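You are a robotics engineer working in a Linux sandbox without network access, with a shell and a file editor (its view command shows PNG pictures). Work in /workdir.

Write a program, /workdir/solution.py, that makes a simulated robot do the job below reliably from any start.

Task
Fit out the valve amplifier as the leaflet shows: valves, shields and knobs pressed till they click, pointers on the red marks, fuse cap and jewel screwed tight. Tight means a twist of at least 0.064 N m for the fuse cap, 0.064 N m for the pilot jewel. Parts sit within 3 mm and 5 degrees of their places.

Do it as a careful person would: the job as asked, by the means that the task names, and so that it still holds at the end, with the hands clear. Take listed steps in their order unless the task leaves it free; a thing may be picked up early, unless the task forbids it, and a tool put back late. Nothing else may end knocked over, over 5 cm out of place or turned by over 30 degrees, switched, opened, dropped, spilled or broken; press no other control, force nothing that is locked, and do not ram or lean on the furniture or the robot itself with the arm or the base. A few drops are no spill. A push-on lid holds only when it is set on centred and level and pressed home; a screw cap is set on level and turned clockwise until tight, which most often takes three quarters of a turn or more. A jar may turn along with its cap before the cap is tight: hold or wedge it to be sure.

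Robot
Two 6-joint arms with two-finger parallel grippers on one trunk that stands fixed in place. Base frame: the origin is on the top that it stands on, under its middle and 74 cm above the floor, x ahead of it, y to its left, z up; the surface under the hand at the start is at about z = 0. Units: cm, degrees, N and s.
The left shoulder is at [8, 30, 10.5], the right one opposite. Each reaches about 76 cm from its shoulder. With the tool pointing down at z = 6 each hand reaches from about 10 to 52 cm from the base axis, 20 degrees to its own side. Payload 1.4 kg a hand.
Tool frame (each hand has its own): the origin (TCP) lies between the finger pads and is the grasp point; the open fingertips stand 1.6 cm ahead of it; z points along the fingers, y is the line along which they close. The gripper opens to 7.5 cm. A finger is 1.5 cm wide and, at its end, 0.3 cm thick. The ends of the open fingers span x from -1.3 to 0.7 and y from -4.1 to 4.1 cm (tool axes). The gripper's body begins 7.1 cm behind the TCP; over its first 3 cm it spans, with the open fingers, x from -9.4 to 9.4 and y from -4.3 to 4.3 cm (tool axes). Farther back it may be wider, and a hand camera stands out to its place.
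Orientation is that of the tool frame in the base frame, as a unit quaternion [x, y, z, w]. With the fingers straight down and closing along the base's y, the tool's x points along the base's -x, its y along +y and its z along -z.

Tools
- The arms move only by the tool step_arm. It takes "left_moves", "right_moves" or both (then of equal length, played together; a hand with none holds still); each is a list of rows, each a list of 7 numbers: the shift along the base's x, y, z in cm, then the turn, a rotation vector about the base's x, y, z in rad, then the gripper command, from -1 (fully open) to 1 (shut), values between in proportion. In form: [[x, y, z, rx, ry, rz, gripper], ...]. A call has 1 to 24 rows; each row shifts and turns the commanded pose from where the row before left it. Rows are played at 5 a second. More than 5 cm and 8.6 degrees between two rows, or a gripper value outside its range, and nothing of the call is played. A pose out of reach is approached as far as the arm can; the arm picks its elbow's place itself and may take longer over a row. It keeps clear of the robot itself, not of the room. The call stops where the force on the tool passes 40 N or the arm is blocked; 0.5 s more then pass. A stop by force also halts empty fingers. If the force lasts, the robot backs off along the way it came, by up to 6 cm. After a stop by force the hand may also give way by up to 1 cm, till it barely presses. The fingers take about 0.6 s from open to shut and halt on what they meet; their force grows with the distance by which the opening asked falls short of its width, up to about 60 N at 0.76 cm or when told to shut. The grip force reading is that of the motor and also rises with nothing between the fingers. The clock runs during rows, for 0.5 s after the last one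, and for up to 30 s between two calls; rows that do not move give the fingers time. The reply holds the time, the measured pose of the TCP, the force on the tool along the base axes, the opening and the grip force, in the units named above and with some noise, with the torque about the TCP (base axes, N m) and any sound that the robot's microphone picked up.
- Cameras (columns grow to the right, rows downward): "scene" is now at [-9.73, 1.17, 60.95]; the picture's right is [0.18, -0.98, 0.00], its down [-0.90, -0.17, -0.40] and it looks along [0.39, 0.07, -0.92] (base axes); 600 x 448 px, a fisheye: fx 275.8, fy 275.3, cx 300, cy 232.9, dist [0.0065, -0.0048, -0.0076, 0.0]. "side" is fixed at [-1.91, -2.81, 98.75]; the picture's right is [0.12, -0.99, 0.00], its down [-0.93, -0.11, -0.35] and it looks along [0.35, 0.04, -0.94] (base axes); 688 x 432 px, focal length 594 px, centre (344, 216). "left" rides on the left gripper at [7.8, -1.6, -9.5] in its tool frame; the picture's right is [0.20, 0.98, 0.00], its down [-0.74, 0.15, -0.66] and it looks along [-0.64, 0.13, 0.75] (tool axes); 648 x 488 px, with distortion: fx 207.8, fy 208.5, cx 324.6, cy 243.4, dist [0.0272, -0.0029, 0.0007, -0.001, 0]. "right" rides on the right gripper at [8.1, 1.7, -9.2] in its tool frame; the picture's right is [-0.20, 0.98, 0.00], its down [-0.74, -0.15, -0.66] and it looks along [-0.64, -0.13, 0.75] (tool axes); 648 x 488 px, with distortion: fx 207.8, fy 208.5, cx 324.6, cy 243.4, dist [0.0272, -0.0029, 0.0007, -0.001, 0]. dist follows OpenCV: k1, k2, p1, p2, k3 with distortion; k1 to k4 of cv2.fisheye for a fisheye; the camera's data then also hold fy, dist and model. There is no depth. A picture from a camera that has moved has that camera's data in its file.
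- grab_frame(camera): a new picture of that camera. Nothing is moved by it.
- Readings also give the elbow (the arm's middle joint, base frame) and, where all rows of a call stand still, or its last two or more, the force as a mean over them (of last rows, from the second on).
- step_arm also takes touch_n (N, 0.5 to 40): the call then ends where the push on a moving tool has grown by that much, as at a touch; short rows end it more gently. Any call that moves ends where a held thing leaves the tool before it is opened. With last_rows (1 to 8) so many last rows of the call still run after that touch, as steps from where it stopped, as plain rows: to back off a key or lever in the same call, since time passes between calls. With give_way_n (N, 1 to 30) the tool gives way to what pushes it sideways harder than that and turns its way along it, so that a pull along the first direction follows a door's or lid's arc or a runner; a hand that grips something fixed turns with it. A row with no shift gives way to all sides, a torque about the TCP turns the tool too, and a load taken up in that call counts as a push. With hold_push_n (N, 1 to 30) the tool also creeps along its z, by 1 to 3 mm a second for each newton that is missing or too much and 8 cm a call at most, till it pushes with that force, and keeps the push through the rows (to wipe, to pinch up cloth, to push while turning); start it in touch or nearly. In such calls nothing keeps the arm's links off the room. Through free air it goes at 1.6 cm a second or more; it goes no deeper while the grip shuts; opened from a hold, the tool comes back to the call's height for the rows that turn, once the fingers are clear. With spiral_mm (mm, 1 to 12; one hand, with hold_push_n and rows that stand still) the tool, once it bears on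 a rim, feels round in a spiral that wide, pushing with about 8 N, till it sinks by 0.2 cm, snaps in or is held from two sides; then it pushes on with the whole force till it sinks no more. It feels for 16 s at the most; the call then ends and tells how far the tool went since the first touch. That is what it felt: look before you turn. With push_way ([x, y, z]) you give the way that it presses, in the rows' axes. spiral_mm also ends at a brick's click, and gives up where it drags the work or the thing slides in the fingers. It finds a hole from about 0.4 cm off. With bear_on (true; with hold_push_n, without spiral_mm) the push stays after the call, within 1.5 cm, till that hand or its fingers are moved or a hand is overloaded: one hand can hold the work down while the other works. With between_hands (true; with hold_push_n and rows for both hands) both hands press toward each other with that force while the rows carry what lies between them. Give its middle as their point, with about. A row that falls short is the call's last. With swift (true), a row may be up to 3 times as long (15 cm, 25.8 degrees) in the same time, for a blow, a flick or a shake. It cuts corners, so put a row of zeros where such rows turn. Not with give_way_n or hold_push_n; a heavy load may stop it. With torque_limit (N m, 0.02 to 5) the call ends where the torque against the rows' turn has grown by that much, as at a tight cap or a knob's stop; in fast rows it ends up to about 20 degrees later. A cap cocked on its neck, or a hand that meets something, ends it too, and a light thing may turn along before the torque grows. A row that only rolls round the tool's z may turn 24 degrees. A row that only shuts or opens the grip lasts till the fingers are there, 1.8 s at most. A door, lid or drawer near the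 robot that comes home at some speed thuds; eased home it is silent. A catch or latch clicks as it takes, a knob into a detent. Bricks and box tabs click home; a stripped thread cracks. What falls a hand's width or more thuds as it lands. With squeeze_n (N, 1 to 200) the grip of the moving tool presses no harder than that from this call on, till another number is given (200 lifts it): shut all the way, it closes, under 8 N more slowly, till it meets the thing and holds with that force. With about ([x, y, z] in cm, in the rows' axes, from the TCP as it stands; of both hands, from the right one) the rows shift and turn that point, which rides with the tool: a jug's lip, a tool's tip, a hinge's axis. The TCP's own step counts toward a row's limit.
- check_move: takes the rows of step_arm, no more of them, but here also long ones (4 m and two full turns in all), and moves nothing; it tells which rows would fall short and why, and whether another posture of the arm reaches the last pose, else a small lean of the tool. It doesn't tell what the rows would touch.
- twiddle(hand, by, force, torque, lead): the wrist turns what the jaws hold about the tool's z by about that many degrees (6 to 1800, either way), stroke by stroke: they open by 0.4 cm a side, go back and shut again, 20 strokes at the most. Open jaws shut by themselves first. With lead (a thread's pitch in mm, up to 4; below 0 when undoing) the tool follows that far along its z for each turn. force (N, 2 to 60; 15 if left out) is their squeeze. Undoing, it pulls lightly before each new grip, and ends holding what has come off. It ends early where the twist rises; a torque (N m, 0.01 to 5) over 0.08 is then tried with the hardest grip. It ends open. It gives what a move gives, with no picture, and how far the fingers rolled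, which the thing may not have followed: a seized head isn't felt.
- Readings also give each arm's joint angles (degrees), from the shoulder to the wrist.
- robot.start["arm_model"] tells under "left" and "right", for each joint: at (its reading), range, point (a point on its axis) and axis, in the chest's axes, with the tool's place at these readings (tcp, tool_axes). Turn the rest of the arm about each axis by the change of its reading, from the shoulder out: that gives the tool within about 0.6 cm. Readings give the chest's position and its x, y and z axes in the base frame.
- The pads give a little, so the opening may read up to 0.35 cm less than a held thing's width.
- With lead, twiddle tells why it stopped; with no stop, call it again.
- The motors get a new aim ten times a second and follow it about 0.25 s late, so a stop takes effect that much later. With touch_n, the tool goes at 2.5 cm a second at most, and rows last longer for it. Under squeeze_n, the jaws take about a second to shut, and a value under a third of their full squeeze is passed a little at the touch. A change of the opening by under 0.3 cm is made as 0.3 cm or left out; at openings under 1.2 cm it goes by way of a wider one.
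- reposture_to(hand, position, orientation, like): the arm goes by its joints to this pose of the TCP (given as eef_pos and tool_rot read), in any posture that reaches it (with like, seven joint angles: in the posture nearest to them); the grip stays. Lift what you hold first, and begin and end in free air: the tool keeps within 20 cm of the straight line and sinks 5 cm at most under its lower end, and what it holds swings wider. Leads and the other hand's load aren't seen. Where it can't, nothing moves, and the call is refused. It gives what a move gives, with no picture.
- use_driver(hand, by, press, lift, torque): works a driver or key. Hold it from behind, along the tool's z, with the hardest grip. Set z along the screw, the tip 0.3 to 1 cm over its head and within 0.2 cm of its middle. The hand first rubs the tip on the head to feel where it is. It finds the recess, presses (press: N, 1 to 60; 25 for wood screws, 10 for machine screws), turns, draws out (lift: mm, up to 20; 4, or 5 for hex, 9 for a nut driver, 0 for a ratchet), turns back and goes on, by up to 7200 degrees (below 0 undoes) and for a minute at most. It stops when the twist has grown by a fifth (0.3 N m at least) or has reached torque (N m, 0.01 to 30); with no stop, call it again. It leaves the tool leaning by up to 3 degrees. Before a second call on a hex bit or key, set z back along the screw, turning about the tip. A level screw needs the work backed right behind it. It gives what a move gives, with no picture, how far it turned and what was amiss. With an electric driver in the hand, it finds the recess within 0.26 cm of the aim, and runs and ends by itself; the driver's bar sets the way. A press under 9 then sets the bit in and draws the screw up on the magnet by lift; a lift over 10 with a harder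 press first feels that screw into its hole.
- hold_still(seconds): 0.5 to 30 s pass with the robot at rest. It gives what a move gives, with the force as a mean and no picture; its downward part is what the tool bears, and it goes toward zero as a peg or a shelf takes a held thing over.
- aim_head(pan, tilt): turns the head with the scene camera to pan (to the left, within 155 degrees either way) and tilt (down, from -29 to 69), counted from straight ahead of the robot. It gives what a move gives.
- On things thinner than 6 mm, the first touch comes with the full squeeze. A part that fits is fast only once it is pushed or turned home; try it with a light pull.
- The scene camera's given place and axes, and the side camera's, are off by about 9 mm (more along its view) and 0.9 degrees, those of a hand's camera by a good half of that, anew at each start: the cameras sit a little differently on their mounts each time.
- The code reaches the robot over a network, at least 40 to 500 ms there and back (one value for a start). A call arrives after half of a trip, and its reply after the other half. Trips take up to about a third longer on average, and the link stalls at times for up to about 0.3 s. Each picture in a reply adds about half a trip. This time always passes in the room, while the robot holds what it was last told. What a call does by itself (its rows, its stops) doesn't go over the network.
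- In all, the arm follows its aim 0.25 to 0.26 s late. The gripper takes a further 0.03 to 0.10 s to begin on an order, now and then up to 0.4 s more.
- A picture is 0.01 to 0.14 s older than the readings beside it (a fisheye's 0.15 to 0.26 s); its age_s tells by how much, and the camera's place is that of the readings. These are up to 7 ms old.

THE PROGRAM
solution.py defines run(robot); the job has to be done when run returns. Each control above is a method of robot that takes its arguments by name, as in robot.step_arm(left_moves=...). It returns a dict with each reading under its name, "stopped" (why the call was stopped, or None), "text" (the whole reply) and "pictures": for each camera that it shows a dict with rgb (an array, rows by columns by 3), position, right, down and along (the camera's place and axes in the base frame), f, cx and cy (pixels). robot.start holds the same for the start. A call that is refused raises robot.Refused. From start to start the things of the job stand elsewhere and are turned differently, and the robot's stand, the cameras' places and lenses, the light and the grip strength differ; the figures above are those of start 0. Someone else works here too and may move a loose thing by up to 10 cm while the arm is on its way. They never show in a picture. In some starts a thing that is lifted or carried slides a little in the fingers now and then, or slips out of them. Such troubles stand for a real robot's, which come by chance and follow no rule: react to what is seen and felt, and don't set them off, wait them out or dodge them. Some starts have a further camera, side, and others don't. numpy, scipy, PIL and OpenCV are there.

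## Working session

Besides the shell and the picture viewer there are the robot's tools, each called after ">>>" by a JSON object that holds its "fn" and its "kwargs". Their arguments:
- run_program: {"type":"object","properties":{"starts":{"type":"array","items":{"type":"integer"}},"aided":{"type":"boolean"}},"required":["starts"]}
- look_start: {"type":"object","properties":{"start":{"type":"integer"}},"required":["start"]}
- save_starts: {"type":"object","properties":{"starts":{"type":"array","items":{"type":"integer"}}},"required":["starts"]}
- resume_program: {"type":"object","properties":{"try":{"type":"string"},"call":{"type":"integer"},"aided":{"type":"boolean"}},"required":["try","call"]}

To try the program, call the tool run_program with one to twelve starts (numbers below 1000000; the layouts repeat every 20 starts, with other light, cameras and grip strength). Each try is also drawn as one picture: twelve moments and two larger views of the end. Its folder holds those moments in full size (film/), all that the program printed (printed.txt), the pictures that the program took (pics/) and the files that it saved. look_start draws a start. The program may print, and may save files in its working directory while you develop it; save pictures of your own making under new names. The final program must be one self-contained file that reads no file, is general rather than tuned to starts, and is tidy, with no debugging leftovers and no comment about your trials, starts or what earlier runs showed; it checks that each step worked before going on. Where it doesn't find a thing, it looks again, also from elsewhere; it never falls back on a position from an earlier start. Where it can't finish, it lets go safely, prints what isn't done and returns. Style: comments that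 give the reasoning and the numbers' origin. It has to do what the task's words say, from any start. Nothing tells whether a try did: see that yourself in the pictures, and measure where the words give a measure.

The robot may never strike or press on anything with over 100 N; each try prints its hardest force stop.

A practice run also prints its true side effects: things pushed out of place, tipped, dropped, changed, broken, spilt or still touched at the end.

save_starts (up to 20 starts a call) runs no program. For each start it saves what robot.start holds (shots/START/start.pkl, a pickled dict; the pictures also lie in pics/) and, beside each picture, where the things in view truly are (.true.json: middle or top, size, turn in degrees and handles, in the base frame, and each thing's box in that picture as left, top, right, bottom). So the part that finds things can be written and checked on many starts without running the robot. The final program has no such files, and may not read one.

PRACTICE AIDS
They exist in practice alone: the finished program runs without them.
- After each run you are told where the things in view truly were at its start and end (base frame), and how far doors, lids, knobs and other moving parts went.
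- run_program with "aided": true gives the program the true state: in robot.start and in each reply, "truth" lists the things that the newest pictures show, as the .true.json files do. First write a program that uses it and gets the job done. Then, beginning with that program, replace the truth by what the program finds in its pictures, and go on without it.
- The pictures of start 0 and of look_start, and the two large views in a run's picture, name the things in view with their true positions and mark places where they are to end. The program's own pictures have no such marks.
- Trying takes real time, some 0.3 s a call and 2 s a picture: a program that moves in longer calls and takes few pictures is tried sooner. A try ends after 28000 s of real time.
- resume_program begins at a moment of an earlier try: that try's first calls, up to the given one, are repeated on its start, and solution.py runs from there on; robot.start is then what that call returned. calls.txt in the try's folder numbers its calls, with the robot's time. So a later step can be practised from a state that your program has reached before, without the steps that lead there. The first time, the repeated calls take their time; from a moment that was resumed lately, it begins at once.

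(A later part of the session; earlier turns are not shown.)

```bash
cd /workdir; ls runs | tail -30
```

```text
026_start88
026_start89
026_start90
026_start91
027_start105
027_start109
027_start87
027_start88
027_start91
028_start100
028_start101
028_start102
028_start103
028_start92
028_start93
028_start94
028_start95
028_start96
028_start97
028_start98
028_start99
030_start101
031_start0
031_start11
031_start12
031_start2
031_start5
031_start7
031_start8
031_start9
```

```bash
cd /workdir && cat dev/p5_job.py | sed -n 1,345p
```

```text
# ---------------------------------------------------------------------------------------------
# The job
# ---------------------------------------------------------------------------------------------

# The seats on the panel, as (x, y).
FUSE_HOLDER, PILOT = (-2.2, 12.2), (-2.2, -12.2)
OCTALS, NOVALS, SHAFTS = ([(x, y) for y in ROWS_Y] for x in (4.8, -0.4, -5.3))
# The leaflet's steps in their order. The red marks lie toward +x from the shafts.
STEPS = ([(RECTIFIER, OCTALS[0])] + [(POWER, seat) for seat in OCTALS[1:]]
         + [(kind, seat) for kind in (PREAMP, SHIELD) for seat in NOVALS]
         + [(FUSE, FUSE_HOLDER), (CAP, FUSE_HOLDER), (JEWEL, PILOT)]
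         + [(KNOB, seat) for seat in SHAFTS])
SCREWED = (CAP, JEWEL)
THREAD, THREAD_TURN = 0.2, 720  # they sink that far in that many degrees: the pitch is 1 mm
# Radius and height of what stands on the bare panel.
FITTINGS = {FUSE_HOLDER: (1.05, 1.7), PILOT: (1.05, 1.4), **dict.fromkeys(OCTALS, (1.8, 1.2)),
            **dict.fromkeys(NOVALS, (1.25, 0.8)), **dict.fromkeys(SHAFTS, (0.5, 1.35))}
BARE_PANEL = [np.array([-6.5, y, 0]) for y in (-12.5, -9.5, 9.5, 12.5)]  # room to set a part down
TALLEST = POWER.ground + POWER.length + 0.2  # no loose part reaches higher

# Poses of the left hand for looking, as (place, tilt, heading); the right one's are mirrored.
PANEL_STANDS = [([-2, 9, 9.5], 15, 0), ([-2, 4, 8], 10, -60), ([-2, 4, 8], 10, 35),
                ([-5, 2, 7], 28, -25), ([-1, 2, 6], 15, -20)]
SURVEY_STANDS = [([-2, 19, 8], 28, 25), ([-3, 27, 8], 15, 0), ([0, 34, 8], 22, -25)]
SEARCH_STANDS = [([5, 25, 9], 20, 20), ([-5, 36, 9], 10, 30)]

# How a part may have moved between the pads: forward, up its axis, and swung about them (rad).
SLIPS = np.array(list(itertools.product(np.arange(-9, 10) / 10, np.arange(-22, 9) / 10,
                                        np.radians(np.arange(-15, 16, 3)))))
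# The edge score that a slip has to win by: a grasp is good to about 2 mm and 2 degrees, but a real
# slide may be of any length.
SLIP_TOLL = np.minimum(SLIPS ** 2 @ [0.3, 0.3, 10], 0.1 + 0.3 * np.abs(SLIPS[:, 2]))


def seat_under(place):
    return next((seat for seat in FITTINGS if np.linalg.norm(place[:2] - seat) < 1), None)


def spacing(part, other):
    """The level distance between two parts."""
    return np.linalg.norm(part.frame[:2, 3] - other.frame[:2, 3])


class Job:
    def __init__(self, robot):
        self.robot, start = robot, robot.start
        arms = {side: Arm(start, side) for side in ("left", "right")}
        seats = {side: inverse(read_pose(start, side)) @ View(start["pictures"][side]).given
                 for side in arms}
        self.calibration, self.obstacles = Calibration(arms, seats), Obstacles()
        self.obstacles.posts = {seat: (*seat, *size) for seat, size in FITTINGS.items()}
        self.hands = [Hand(robot, side, self.calibration, self.obstacles) for side in arms]
        self.hands[0].other, self.hands[1].other = self.hands[::-1]
        self.steps = list(STEPS)  # those that are left
        self.loose = []    # the parts that have been found and aren't fitted yet
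        self.doubted = []  # finds that a close look or a grasp didn't bear out
        self.spots = []    # where parts stood on the bare mat: known to be level ground
        self.seen_by = {}  # for each kind, the hand on whose side it waits
        self.turned = dict.fromkeys(SCREWED, 0.0)  # degrees by which they have been screwed in

    def hand_at(self, y):
        return self.hands[int(y < 0)]

    # ----- getting to know the bench -----

    def find_chassis(self):
        """Roughly, by the head camera: anywhere that both arms can work on it.

        Two thirds of its edges have to show: the table's or the leaflet's can stand in for half.
        """
        grid = level_grid((18, 46), (-18, 18), PANEL_HEIGHT, 2)
        frames = np.vstack([upright(grid, degrees) for degrees in range(-15, 16, 3)])
        for pan, tilt in ((0, 60), (15, 50), (-15, 50)):
            self.robot.aim_head(pan=pan, tilt=tilt)
            view = View(self.robot.grab_frame(camera="scene")["pictures"]["scene"])
            agreed = CHASSIS.evidence(view, frames, hide_nothing, 1.5)[0]
            if agreed.max() > 0.65 * CHASSIS.size:
                found = frames[agreed.argmax()]
                self.calibration.set_chassis(*found[:2, 3], heading_of(found), spread=2.0)
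                return
        raise Failed("the amplifier isn't in sight")

    def calibrate(self, hand):
        """Looks at the panel from postures like those of the work; from high up till it is read."""
        views = []
        for (x, y, z), tilt, heading in PANEL_STANDS:
            z = z if any(view.marks for view in views) else 9.5
            with contextlib.suppress(Failed):  # three of the five will do
                hand.travel(hand.aimed([x, y, z], tilt, heading))
                views.append(hand.look())
        if sum(view.marks > 10 for view in views) < 3:
            raise Failed(f"the {hand.side} camera can't read the panel")
        self.calibration.learn_fingertips(hand.side, views)

    def survey(self, hand, missing=None):
        """Finds the loose parts on this hand's side of the chassis anew.

        It searches the mat. For a missing kind it looks from other places too, and searches the
        table round the mat as well, unless that kind can't stand by itself.
        """
        for part in [part for part in self.loose if part.frame[1, 3] * hand.sign > 16]:
            self.forget(part)
        self.obstacles.posts[hand.side] = (0, 30 * hand.sign, 13, TALLEST)  # whatever stands there
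        hand.opening, views = WIDE_OPEN, []
        for stand in SURVEY_STANDS + (SEARCH_STANDS if missing else []):
            hand.travel(hand.aimed(*stand))
            views.append(hand.look())
        del self.obstacles.posts[hand.side]
        needed = dict.fromkeys(kind for kind, _ in self.steps)
        areas = [(kind, (-11, 14), 39, kind.ground) for kind in needed if kind is not missing]
        if missing:  # a shield is tall enough to fall over when it is moved
            kinds = [missing] + [FALLEN] * (missing is SHIELD)
            levels = [missing.ground] + [TABLE_Z] * (not missing.racked)
            areas += [(kind, (-17, 17), 45, z) for kind in kinds for z in levels]
        finds = []
        for kind, ahead, aside, z in areas:
            grid = level_grid(ahead, sorted([17 * hand.sign, aside * hand.sign]), z, 4)
            hide = self.hiding(kind, grid[0, 0], list(self.obstacles.posts))
            finds += find_parts(views, kind, grid, hide)
        self.adopt(finds)
        self.seen_by.update({find.kind: hand for find in finds if find in self.loose})

    def adopt(self, finds):
        """Keeps the best finds, one for each place and no more of a kind than are still needed.

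        The small fuse also fits pieces of the bigger parts, so these choose first. Each try that
        has failed at a place costs a find there a little: a stray one then drops out, while a true
        one that was only hidden gets another go.
        """
        for find, part in itertools.product(finds, self.doubted):
            find.score -= 0.08 * (part.kind is find.kind and spacing(find, part) < 1.5)
        for find in sorted(finds, key=lambda find: (find.kind is FUSE, -find.score)):
            reach = find.kind.becomes.radius + 0.3
            taken = any(spacing(find, part) < reach + part.kind.becomes.radius
                        for part in self.loose)
            if find.score > find.kind.least_score and not taken:
                self.stand(find, find.frame)
                same = [part for part in self.loose if part.serves_as(find.kind)]
                if len(same) > sum(find.serves_as(kind) for kind, _ in self.steps):
                    self.forget(min(same, key=lambda part: part.score))

    def stand(self, part, frame):
        """Notes that a loose part stands there."""
        part.frame = frame
        if part not in self.loose:
            self.loose.append(part)
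        radius = 1.9 if part.kind is KNOB else part.kind.radius  # out to the pointer's tip
        self.obstacles.posts[part] = (*frame[:2, 3], radius, frame[2, 3] + part.kind.length)

    def forget(self, part):
        """Notes that a part no longer stands loose; gives the post that it was."""
        self.loose.remove(part)
        return self.obstacles.posts.pop(part)

    def prepare(self):
        for hand in self.hands:  # straight up first: the fingers may begin between the valves
            stations = [hand.joints] + [hand.lifted(hand.joints, height, 0) for height in (2, 5)]
            hand.move(hand.path_through([joints for joints in stations if joints is not None]))
            self.obstacles.posts[hand.side] = (0, 30 * hand.sign, 18, TALLEST)  # until the survey
        self.find_chassis()
        for hand in self.hands:
            self.calibrate(hand)
            self.survey(hand)

    # ----- choosing postures -----

    def jaw_gap(self, hand, kind, tools, ground, skip):
        """The gap round the open jaws at these poses; the fingertips may come near the ground."""
        points = hand_points(kind.opening())
        ground = max(ground, RACK_Z if kind.racked else MAT_Z)
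        least = np.where(points[:, 2] > -0.5, ground + 1.2, -np.inf)
        points = np.array([carry(tool, points) for tool in tools])
        points[..., 2] = np.maximum(points[..., 2], least)
        return hand.gap(points.reshape(-1, 3), skip)

    def best_heading(self, hand, kind, held, foot, heights, skip, headings=None):
        """A merit and the heading at which the hand best brings a part's foot to these heights.

        It takes 3 mm round the open jaws and 3 degrees of room in the joints, for the arm's lag;
        a leaning grip is the last resort, and may brush past. Beyond that a cm of gap counts as
        30 degrees of room, as 150 of turn from straight out, or as a free view of the part's upper
        half; at a seat the other hand has that view.
        """
        outward, options = hand.outward(foot), []
        jaws = inverse(held)[:3, 1]
        twist = np.degrees(np.arctan2(-jaws[0], jaws[1]))  # the hand's heading on the part
        for heading in outward - twist + np.arange(-90, 91, 10) if headings is None else headings:
            tools = [standing(foot, z, heading) @ inverse(held) for z in heights]
            gap = self.jaw_gap(hand, kind, tools, min(heights), skip)
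            if gap > (0 if kind.roll else 0.3):
                merit = min(gap, 1.2) - abs(wrap(heading + twist - outward)) / 150
                options.append((merit, heading, tools))
        best, upper = (-np.inf, None), np.split(kind.hull(), 2)[1] + [*foot[:2], heights[0]]
        for merit, heading, tools in sorted(options, key=lambda option: -option[0]):
            if merit + 0.5 <= best[0]:  # no room in the joints can make up for it
                break
            room = min(hand.arm.room(hand.joints_for(tool)) for tool in tools)
            eye = (tools[-1] @ self.calibration.seat(hand.side))[:3, 3]
            hidden = 0 if seat_under(foot) else self.obstacles.hide(upper, eye, skip).mean()
            merit += min(room, 15) / 30 - hidden
            if room > 3 and merit > best[0]:
                best = (merit, heading)
        return best

    def heading_to_set(self, hand, kind, held, seat):
        """A merit and the part's heading in its seat; only a knob's is given, by its red mark."""
        heights, headings = (kind.home, kind.rim + 2.2), [0] if kind is KNOB else None
        return self.best_heading(hand, kind, held, np.r_[seat, 0], heights, [seat], headings)

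    def spot_to_park(self, hand, part, kind, held):
        """A merit, and a pose to set the part down at from where a fresh grip can take it."""
        after, best = kind.becomes, (-np.inf, None)
        fresh = inverse(after.grip(-15 if after is FALLEN else 25))
        for spot in [] if kind.racked else BARE_PANEL + self.spots:
            if self.obstacles.gap(spot + after.hull() + UP * 2, [part]) < 1.5:
                continue
            heights, turns = spot[2] + np.array([0, 2]), hand.outward(spot) + np.arange(-90, 91, 15)
            for headings in turns[:, None] if after.twists else [None]:  # it binds both grips
                where = (spot, heights, [part], headings)
                again = self.best_heading(hand, after, fresh, *where)[0]
                if again > best[0]:
                    merit, heading = self.best_heading(hand, kind, held, *where)
                    if min(merit, again) > best[0]:
                        best = (min(merit, again), standing(spot, spot[2], heading))
        return best

    def plan(self, part, seat):
        """How best to take a part: hand, kind of grip, tilt, twist and the part's heading.

        A grip with which it can be fitted comes first; failing that, one with which it can be
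        parked where it is easier to get at; failing that, None. A steep grip is the surer one.
        """
        kind, foot, best = part.kind, part.frame[:3, 3], (-np.inf, None)
        hands = [hand for hand in self.hands if foot[1] * hand.sign > -16]
        where = (foot, foot[2] + np.array([0, 3]), [seat_under(foot)],
                 [heading_of(part.frame)] if kind.twists else None)
        ways = [] if kind is FALLEN else [(False, kind, range(0, 50, 5))]
        ways += [(True, kind, range(-30, 55, 5))]
        ways += [(True, way, range(-20, 45 if way.roll else 35, 10))
                 for way in (SKIRT, BY_SIDE, BY_ENDS, *LEANING) if way.becomes is kind]
        post = self.obstacles.posts.pop(part)
        for parking, way, tilts in ways:
            grips = itertools.product(hands, sorted(tilts, key=abs), way.twists or [0])
            for hand, tilt, twist in grips:
                held, toll = inverse(way.grip(tilt, twist)), abs(tilt) / 80
                merit, heading = self.best_heading(hand, way, held, *where)
                if merit - toll > best[0]:
                    onward = (self.spot_to_park(hand, part, way, held @ way.foot()) if parking
                              else self.heading_to_set(hand, way, held, seat))
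                    if min(merit, onward[0]) - toll > best[0]:
                        best = (min(merit, onward[0]) - toll, (hand, way, tilt, twist, heading))
            if best[1]:
                break
        self.obstacles.posts[part] = post
        return best[1]

    def screwing_arc(self, hand, kind, seat):
        """The least tilt that leaves the hand a stroke of 60 degrees, and the stroke's headings."""
        headings = hand.outward([*seat, 0]) + np.arange(75, -76, -7.5)  # clockwise
        for tilt in (10, 15, 20, 25, 30, 35):
            tools = [standing(seat, kind.home, heading) @ kind.grip(tilt) for heading in headings]
            free = [self.jaw_gap(hand, kind, [tool], 0, [seat]) > 0.8
                    and hand.arm.room(hand.joints_for(tool)) > 4 for tool in tools]
            arcs = [headings[first:first + 9] for first in range(len(headings) - 8)
                    if all(free[first:first + 9])]
            if arcs:
                return tilt, arcs[len(arcs) // 2]
        raise Failed(f"there is no room to turn the {kind.name}")

    # ----- seeing a part from close by -----

    def hiding(self, kind, place, skip=()):
        """A test for the points of a part there that its socket, other things or fingers hide."""
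        seat, floor = seat_under(place), RACK_Z if kind.racked else -np.inf
        if seat and kind.radius < FITTINGS[seat][0]:
            floor = FITTINGS[seat][1]

        def hide(points, view):
            eye = view.frame[:3, 3]
            hidden = (points[..., 2] < floor) | self.obstacles.hide(points, eye, [seat, *skip])
            for tool, width in view.fingers:
                hidden |= behind_fingers(points, eye, tool, width)
            return hidden
        return hide

    def sight(self, views, part, reach, depths=(0,)):
        """The pose of a standing part within `reach` cm of where it should be, and its score."""
        kind, (x, y, z) = part.kind, part.frame[:3, 3]
        shape, hide = kind.at_rest, self.hiding(kind, part.frame[:3, 3], [part])
        grid = np.array([level_grid((x - reach, x + reach), (y - reach, y + reach), z + depth, 10)
                         for depth in depths])
        turns = heading_of(part.frame) + (np.arange(-18, 19, 6) if kind.twists else np.zeros(1))
        frames = np.vstack([upright(grid, degrees) for degrees in turns])
        found = frames[shape.score(views, frames, hide, 1.0).argmax()]
        cover = np.diag([0.4, 0.4, 0.15, 0.01, 0.01, 0.1 if kind.twists else 0.001]) ** 2
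        found = shape.fit(views, found, cover, hide)
        score = shape.score(views, found[None], hide)[0]
        return standing(found[:2, 3], found[2, 3], heading_of(found)), score

    def shows(self, view, part):
        """Whether the view should show enough of a part to judge by: 30 % of its edges."""
        hide = self.hiding(part.kind, part.frame[:3, 3], [part])
        return part.kind.at_rest.outline(view, part.frame[None], hide)[-1].mean() > 0.3

    def has_left(self, view, part):
        """Whether a part that the view should show plainly isn't at its place.

        A false alarm costs a survey, so its score has to be as low as half that of a poor find.
        """
        (x, y, z), shape = part.frame[:3, 3], part.kind.at_rest
        grid = level_grid((x - 0.7, x + 0.7), (y - 0.7, y + 0.7), z, 7)
        hide = self.hiding(part.kind, part.frame[:3, 3], [part])
        agreed, shown = shape.evidence(view, upright(grid, heading_of(part.frame)), hide, 1.0)
        return shown.min() > 0.3 * shape.size and (agreed / shown).max() < 0.23

    def watch(self, holder, tools, seat, tried):
        """Brings the other hand's camera to where it sees the held part best; gives that place.

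        Best is unhidden, square to the holder's own camera, near, and away from the places `tried`.
        The watcher's fingers point 40 degrees past the part, so they hide neither it nor the print.
        """
        watcher, frame = holder.other, tools[0] @ holder.held
        target, shape = frame[:3, 3] * [1, 1, 0], holder.part.kind.shape
        own_eye = (tools[0] @ self.calibration.seat(holder.side))[:3, 3] * [1, 1, 0]
        places = itertools.product(range(20, 111, 15), range(19, 36, 4), range(11, 21, 3))
        options = []
        for bearing, distance, height in places:
            way = yaw(-watcher.sign * bearing)[:, 0]
            eye = target - way * distance + UP * height
            points = carry(frame, shape.edges(carry(inverse(frame), [eye]))[0][0])
            hidden = self.obstacles.hide(points, eye, [seat])
            hidden |= behind_fingers(points, eye, tools[0], holder.width)
            merit = (0.5 * abs(np.cross(way, unit(target - own_eye))[2]) - hidden.mean()
                     - np.hypot(distance, height) / 50
                     - sum(np.exp(-np.linalg.norm(eye - other) / 6) for other in tried))
            axes = pointing(30, -watcher.sign * (bearing - 40))
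            goal = pose(eye - axes @ self.calibration.seat(watcher.side)[:3, 3], axes)
            options.append((merit, eye, goal))
        watcher.opening = 1.5
        postures = [holder.joints] + [holder.need_joints(tool) for tool in tools]
        for _, eye, goal in sorted(options, key=lambda option: -option[0]):
            if watcher.gap(carry(goal, hand_points(watcher.opening))) > 2:
                joints = watcher.joints_for(goal)
                if (watcher.arm.room(joints) > 3
                        and all(watcher.apart(joints, others) > 3 for others in postures)
```

```bash
cd /workdir && cat dev/p5_job.py | sed -n 345,667p
```

```text
                        and all(watcher.apart(joints, others) > 3 for others in postures)
                        and (path := watcher.way_to(joints))):
                    watcher.move(path)
                    return eye
        raise Failed(f"the {watcher.side} hand finds no place to watch from")

    def measure(self, hand, seat):
        """Where the held part's foot truly is, by both cameras; corrects the pose it is held in.

        The pads fix it across the jaws; along them it may have slid or swung. Edges behind it can
        feign that in one pair of pictures, so the scores add up from look to look, the older ones
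        fading. An edge point in sight costs 0.15, so that hiding behind a finger gains nothing.
        """
        kind, views = hand.part.kind, [hand.other.look(), hand.look()]
        tool, hide = hand.true(), self.hiding(kind, np.array(seat))
        start, pads, across = tool @ hand.grasped, carry(tool, [0, 0, kind.ahead]), tool[:3, 1]
        slopes = np.array([[*start[:3, 0], 0, 0, 0], [*start[:3, 2], 0, 0, 0],
                           [*np.cross(across, start[:3, 3] - pads), *across]])
        frames = np.array([nudged(start, step) for step in SLIPS @ slopes])
        agreed, shown = sum(kind.shape.evidence(view, frames, hide, 0.8) for view in views)
        scores = (agreed - 0.15 * shown) / (2 * kind.shape.size) - SLIP_TOLL
        hand.belief = 0.7 * hand.belief + scores
        # The fine fit may add half a step of SLIPS, and the error of the cameras' own places.
        cover = (slopes.T @ np.diag([0.12, 0.12, 0.025]) ** 2 @ slopes
                 + np.diag([0.12] * 3 + [0.012] * 3) ** 2)
        found = kind.shape.fit(views, frames[hand.belief.argmax()], cover, hide)
        hand.held = inverse(tool) @ found
        return found[:3, 3]

    # ----- handling -----

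    def search_for(self, kind):
        """The loose parts of a kind; while none is known, the hands look for them by turns."""
        hands = sorted(self.hands, key=lambda hand: hand is not self.seen_by.get(kind)) * 2
        while not (parts := [part for part in self.loose if part.serves_as(kind)]):
            if not hands:
                self.doubted.clear()  # the next search gives them another chance
                raise Failed(f"no {kind.name} that can be taken is in sight")
            self.survey(hands.pop(0), kind)
        return parts

    def take(self, kind, seat):
        """Picks up a part of this kind; gives the hand that holds it."""
        for attempt in range(5):
            # The inner ones first: they are in the way of the others.
            for part in sorted(self.search_for(kind), key=lambda part: abs(part.frame[1, 3])):
                if plan := self.plan(part, seat):
                    if self.grasp(part, *plan, wary=attempt == 0):
                        return plan[0]
                    break
            else:  # what bars the way may not be there, nor may the part
                if attempt > 0:
                    self.doubted.append(part)
                self.survey(self.hand_at(part.frame[1, 3]))
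        raise Failed(f"the {kind.name} couldn't be picked up")

    def is_as_known(self, hand, part, reach, wary):
        """Whether a look from close by shows the part within `reach` cm; notes its exact place.

        Someone may have moved it, or (which a `wary` hand checks) a neighbour into the hand's way.
        Where known things hide nearly all of it, the earlier looks have to do.
        """
        view = hand.look()
        found, score = self.sight([view], part, reach)
        if score > 0.32:  # less than a find needs, since it is known what to expect where
            self.stand(part, found)
        elif self.shows(view, part):
            self.forget(part)
            return False
        near = [other for other in self.loose if other is not part and spacing(part, other) < 16]
        return not (wary and any(self.has_left(view, other) for other in near))

    def grasp(self, part, hand, kind, tilt, twist, heading, wary):
        """Looks at the part from just above it, takes it and lifts it; False if it wasn't taken."""
        over = kind.length - kind.tips  # that much higher, the fingertips are level with its top
        part.frame = standing(part.frame[:2, 3], part.frame[2, 3], heading)

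        def tool(rise=0):
            return hand.leaned(raised(part.frame, rise) @ kind.grip(tilt, twist))

        hand.opening = kind.opening()
        hand.travel(tool(over + 2.2))
        if known := self.is_as_known(hand, part, 1.5, wary):
            hand.settle(tool(over + 0.6), 0.12)
            known = self.is_as_known(hand, part, 0.4, wary)
        if known:
            hand.slide(tool())
            hand.grip(0, kind.squeeze)
        if not known or not hand.holds(kind):
            hand.grip(kind.opening())
            hand.slide(tool(over + 2.2))
            self.doubted.append(part)
            self.survey(hand)
            return False
        hand.part, part.kind = part, kind
        hand.held = inverse(hand.true()) @ part.frame @ kind.foot()
        hand.held[1, 3] = 0  # the jaws have centred it
        hand.grasped = hand.held
        self.forget(part)
        x, y, z = place = part.frame[:3, 3]
        if z < RACK_Z and kind.racked:
            self.obstacles.posts[x, y] = (x, y, 3, RACK_Z)  # its piece of the rack
        elif z < RACK_Z and kind.shape is not FALLEN.shape:
            self.spots.append(place)
        hand.slide(tool(kind.rim + 1.5 if seat_under(place) else 3))
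        return True

    def let_go(self, hand, frame):
        """Opens the jaws and lifts them off the part, which then counts as standing at `frame`."""
        part, tool = hand.part, hand.true()
        hand.part = hand.held = None
        hand.grip(part.kind.opening())
        part.kind = part.kind.becomes
        self.stand(part, frame)
        above = hand.leaned(raised(tool, part.kind.length - part.kind.tips + 1.4))
        try:
            hand.slide(above)
        except Failed:  # the robot takes a brushing finger for a hold, and stops where that ends
            hand.slide(above)

    def set_down(self, hand, spot):
        """Stands the held part there. It aims 5 mm too deep, so that it is down for certain."""
        def tool(rise):
            return raised(spot, rise) @ inverse(hand.held)

        hand.travel(tool(3.5))
        hand.settle(tool(2 if hand.part.kind.racked else 0.8), 0.15)
        hand.slide(tool(-0.5), 0.3)
        self.let_go(hand, spot)

    def set_on(self, hand, seat, heading):
        """Lowers the held part into its seat as far as it goes without a push.

        It is centred to a millimetre just over the rim. The sockets' chamfers take up the rest; the
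        threads and the shafts have less play than that, so on their rim the robot feels its way in.
        """
        kind = hand.part.kind

        def tool(z):
            return standing(seat, z, heading) @ inverse(hand.held)

        def miss():
            hand.look()
            foot = (hand.true() @ hand.held)[:3, 3]
            return np.linalg.norm(foot[:2] - seat), foot[2] - kind.entered

        hand.travel(tool(kind.rim + 2.2))
        eyes = []
        for _ in range(3):
            hand.belief = 0  # a touch on the seat may have moved the part
            eyes.append(self.watch(hand, [tool(kind.rim + 1.2), tool(kind.entered)], seat, eyes))
            hand.settle(tool(kind.rim + 1.2), 0.15, tries=2)
            self.measure(hand, seat)
            for _ in range(4):
                hand.settle(tool(kind.rim + 0.3), 0.06)
                if np.linalg.norm(self.measure(hand, seat)[:2] - seat) < 0.1:
                    break
            hand.slide(tool(kind.entered - 0.8), 0.4)  # the soft arm makes a few newtons of that
            aside, above = miss()
            if aside < 0.3 and 0 < above < 1.3:
                hand.feel_in()
                aside, above = miss()
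            if aside < 0.25 and above < 0:
                return
            hand.slide(tool(kind.rim + 1.2))
        raise Failed(f"the {kind.name} doesn't go into its seat")

    def press_home(self, hand, seat, heading):
        """Pushes harder step by step until the click, then eases off; push fits take up to 45 N."""
        kind = hand.part.kind

        def tool(z=None):
            z = (hand.true() @ hand.held)[2, 3] if z is None else z
            return standing(seat, z, heading) @ inverse(hand.held)

        for newtons in range(8, 48, 3):
            if hand.clicks or not hand.press(tool(), [newtons - 1.5, newtons]):
                break
        if not hand.stopped:
            hand.press(tool(), np.linspace(newtons - 3, 0, 4)[1:])
        if not hand.clicks:
            hand.slide(tool(kind.rim + 1.2))
            raise Failed(f"the {kind.name} doesn't click")

    def tighten(self, kind, seat):
        """Screws the part in about its own axis, in strokes of 60 degrees.

        A stroke ends where the torque has grown by 0.1 N m, half as much again as the 0.064 that is
        asked; the pads slip at about 0.2, which spares the thread. The part is tight when two
        strokes running end so near the thread's end. Before that it is the fingertips that catch
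        on the base, so the next grip is a millimetre higher.
        """
        hand = self.hand_at(seat[1])
        hand.other.step_back()
        tilt, headings = self.screwing_arc(hand, kind, seat)
        over = kind.length - kind.tips

        def tool(heading, rise):
            return standing(seat, kind.home + THREAD + rise, heading) @ kind.grip(tilt)

        hand.opening = kind.opening()
        hand.travel(tool(headings[-1], over + 2))
        hand.look()
        hand.settle(tool(headings[-1], over + 0.6), 0.1)
        hand.look()
        hand.slide(tool(headings[-1], 0.4))  # the hand sinks that much once its joints turn back
        stops, tight = 0, False
        for _ in range(24):
            beyond = self.turned[kind] - THREAD_TURN
            early = beyond < -120
            stroke = [hand.need_joints(tool(heading, 0.1 * stops * early)) for heading in headings]
            hand.arrive(stroke[::-1] + stroke[:1], 0.12, 3)
            # If it turns on and on, the pads slip and need a harder squeeze.
            hand.grip(0, kind.squeeze + float(np.clip((beyond - 120) / 20, 0, 30)))
            gripped, before = hand.holds(kind), heading_of(hand.read)
            if gripped:
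                stops = 0 if hand.play_joints(stroke[1:], torque_limit=0.1) else stops + 1
                self.turned[kind] += wrap(before - heading_of(hand.read))
            hand.grip(kind.opening())
            tight = gripped and not early and stops >= 2
            if tight or not gripped or stops >= 4:
                break
        hand.slide(hand.leaned(raised(hand.true(), over + 1.5)))
        if not tight:
            raise Failed(f"the {kind.name} doesn't screw tight")

    # ----- one step of the leaflet -----

    def fetch(self, kind, seat):
        """The hand that holds a part for this seat, and the part's heading there.

        A part that can't get there in its first grip is set down and taken anew, by either hand.
        """
        for _ in range(4):
            hand = next((hand for hand in self.hands if hand.part), None) or self.take(kind, seat)
            heading = self.heading_to_set(hand, kind, hand.held, seat)[1]
            if heading is not None and hand.part.kind is kind:
                return hand, heading
            spot = self.spot_to_park(hand, hand.part, hand.part.kind, hand.held)[1]
            self.set_down(hand, hand.part.frame if spot is None else spot)
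        raise Failed(f"the {kind.name} can't be brought to its seat")

    def fit(self, kind, seat):
        """One go at a step. A part that isn't right stays a loose one, to be taken off again."""
        hand, heading = self.fetch(kind, seat)
        part, pushed = hand.part, kind not in (FUSE, *SCREWED)
        hand.clicks = 0
        self.set_on(hand, seat, heading)
        if pushed:
            self.press_home(hand, seat, heading)
        self.let_go(hand, standing(seat, kind.home + THREAD * (kind in SCREWED), 0))
        found, score = self.sight([hand.other.look(), hand.look()], part, 0.3, (0, 0.3, 0.6))
        if kind is KNOB and abs(heading_of(found)) > 3.5:  # 5 degrees, less the cameras' error
            self.stand(part, found)
            raise Failed("the pointer isn't on its red mark")
        if not pushed and score < 0.15:  # no click tells of these, and little of the fuse shows
            self.forget(part)
            raise Failed(f"the {kind.name} hasn't stayed in its seat")
        self.obstacles.posts[seat] = self.forget(part)

    # ----- the whole -----

    def recover(self):
        """Brings the hands up into free air after a mishap."""
        for hand in self.hands:
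            with contextlib.suppress(Failed):
                if hand.has_lost_part():
                    hand.part = hand.held = None
                    hand.grip(1.5)
                higher = hand.lifted(hand.joints, 3, 0)
                if hand.true()[2, 3] < 6 and higher is not None:
                    hand.move(hand.path_through([hand.joints, higher]))

    def insist(self, action, *arguments):
        """Has up to four goes at an action."""
        for goes_left in (3, 2, 1, 0):
            try:
                return action(*arguments)
            except Failed as trouble:
                if not goes_left:
                    raise
                print(f"Trying again: {trouble}.")
                self.recover()

    def work(self):
        self.insist(self.prepare)
        while self.steps:
            kind, seat = self.steps[0]
            self.insist(self.fit, kind, seat)
            if kind in SCREWED:
                self.insist(self.tighten, kind, seat)
            del self.steps[0]

    def put_away(self, hand):
        """Sets the held part back where it came from, or else down on any free spot."""
        try:
            self.set_down(hand, hand.part.frame)
        except Failed:
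            self.recover()
            if hand.part:
                spot = self.spot_to_park(hand, hand.part, hand.part.kind, hand.held)[1]
                self.set_down(hand, hand.part.frame if spot is None else spot)

    def withdraw(self):
        """Lets go of what a hand still holds and takes both hands away from the amplifier."""
        self.recover()
        for hand in sorted(self.hands, key=lambda hand: hand.part is None):
            with contextlib.suppress(Failed):
                if hand.part:
                    self.put_away(hand)
                if self.calibration.located():  # else there is no telling where the way is clear
                    hand.step_back()


def run(robot):
    job = Job(robot)
    try:
        job.work()
    except (Failed, robot.Refused) as trouble:
        print(f"Giving up: {trouble}.")
    job.withdraw()
    undone = ", ".join(kind.name for kind, _ in job.steps)
    print(f"Not done: {undone}." if undone else "All parts are fitted.")
```

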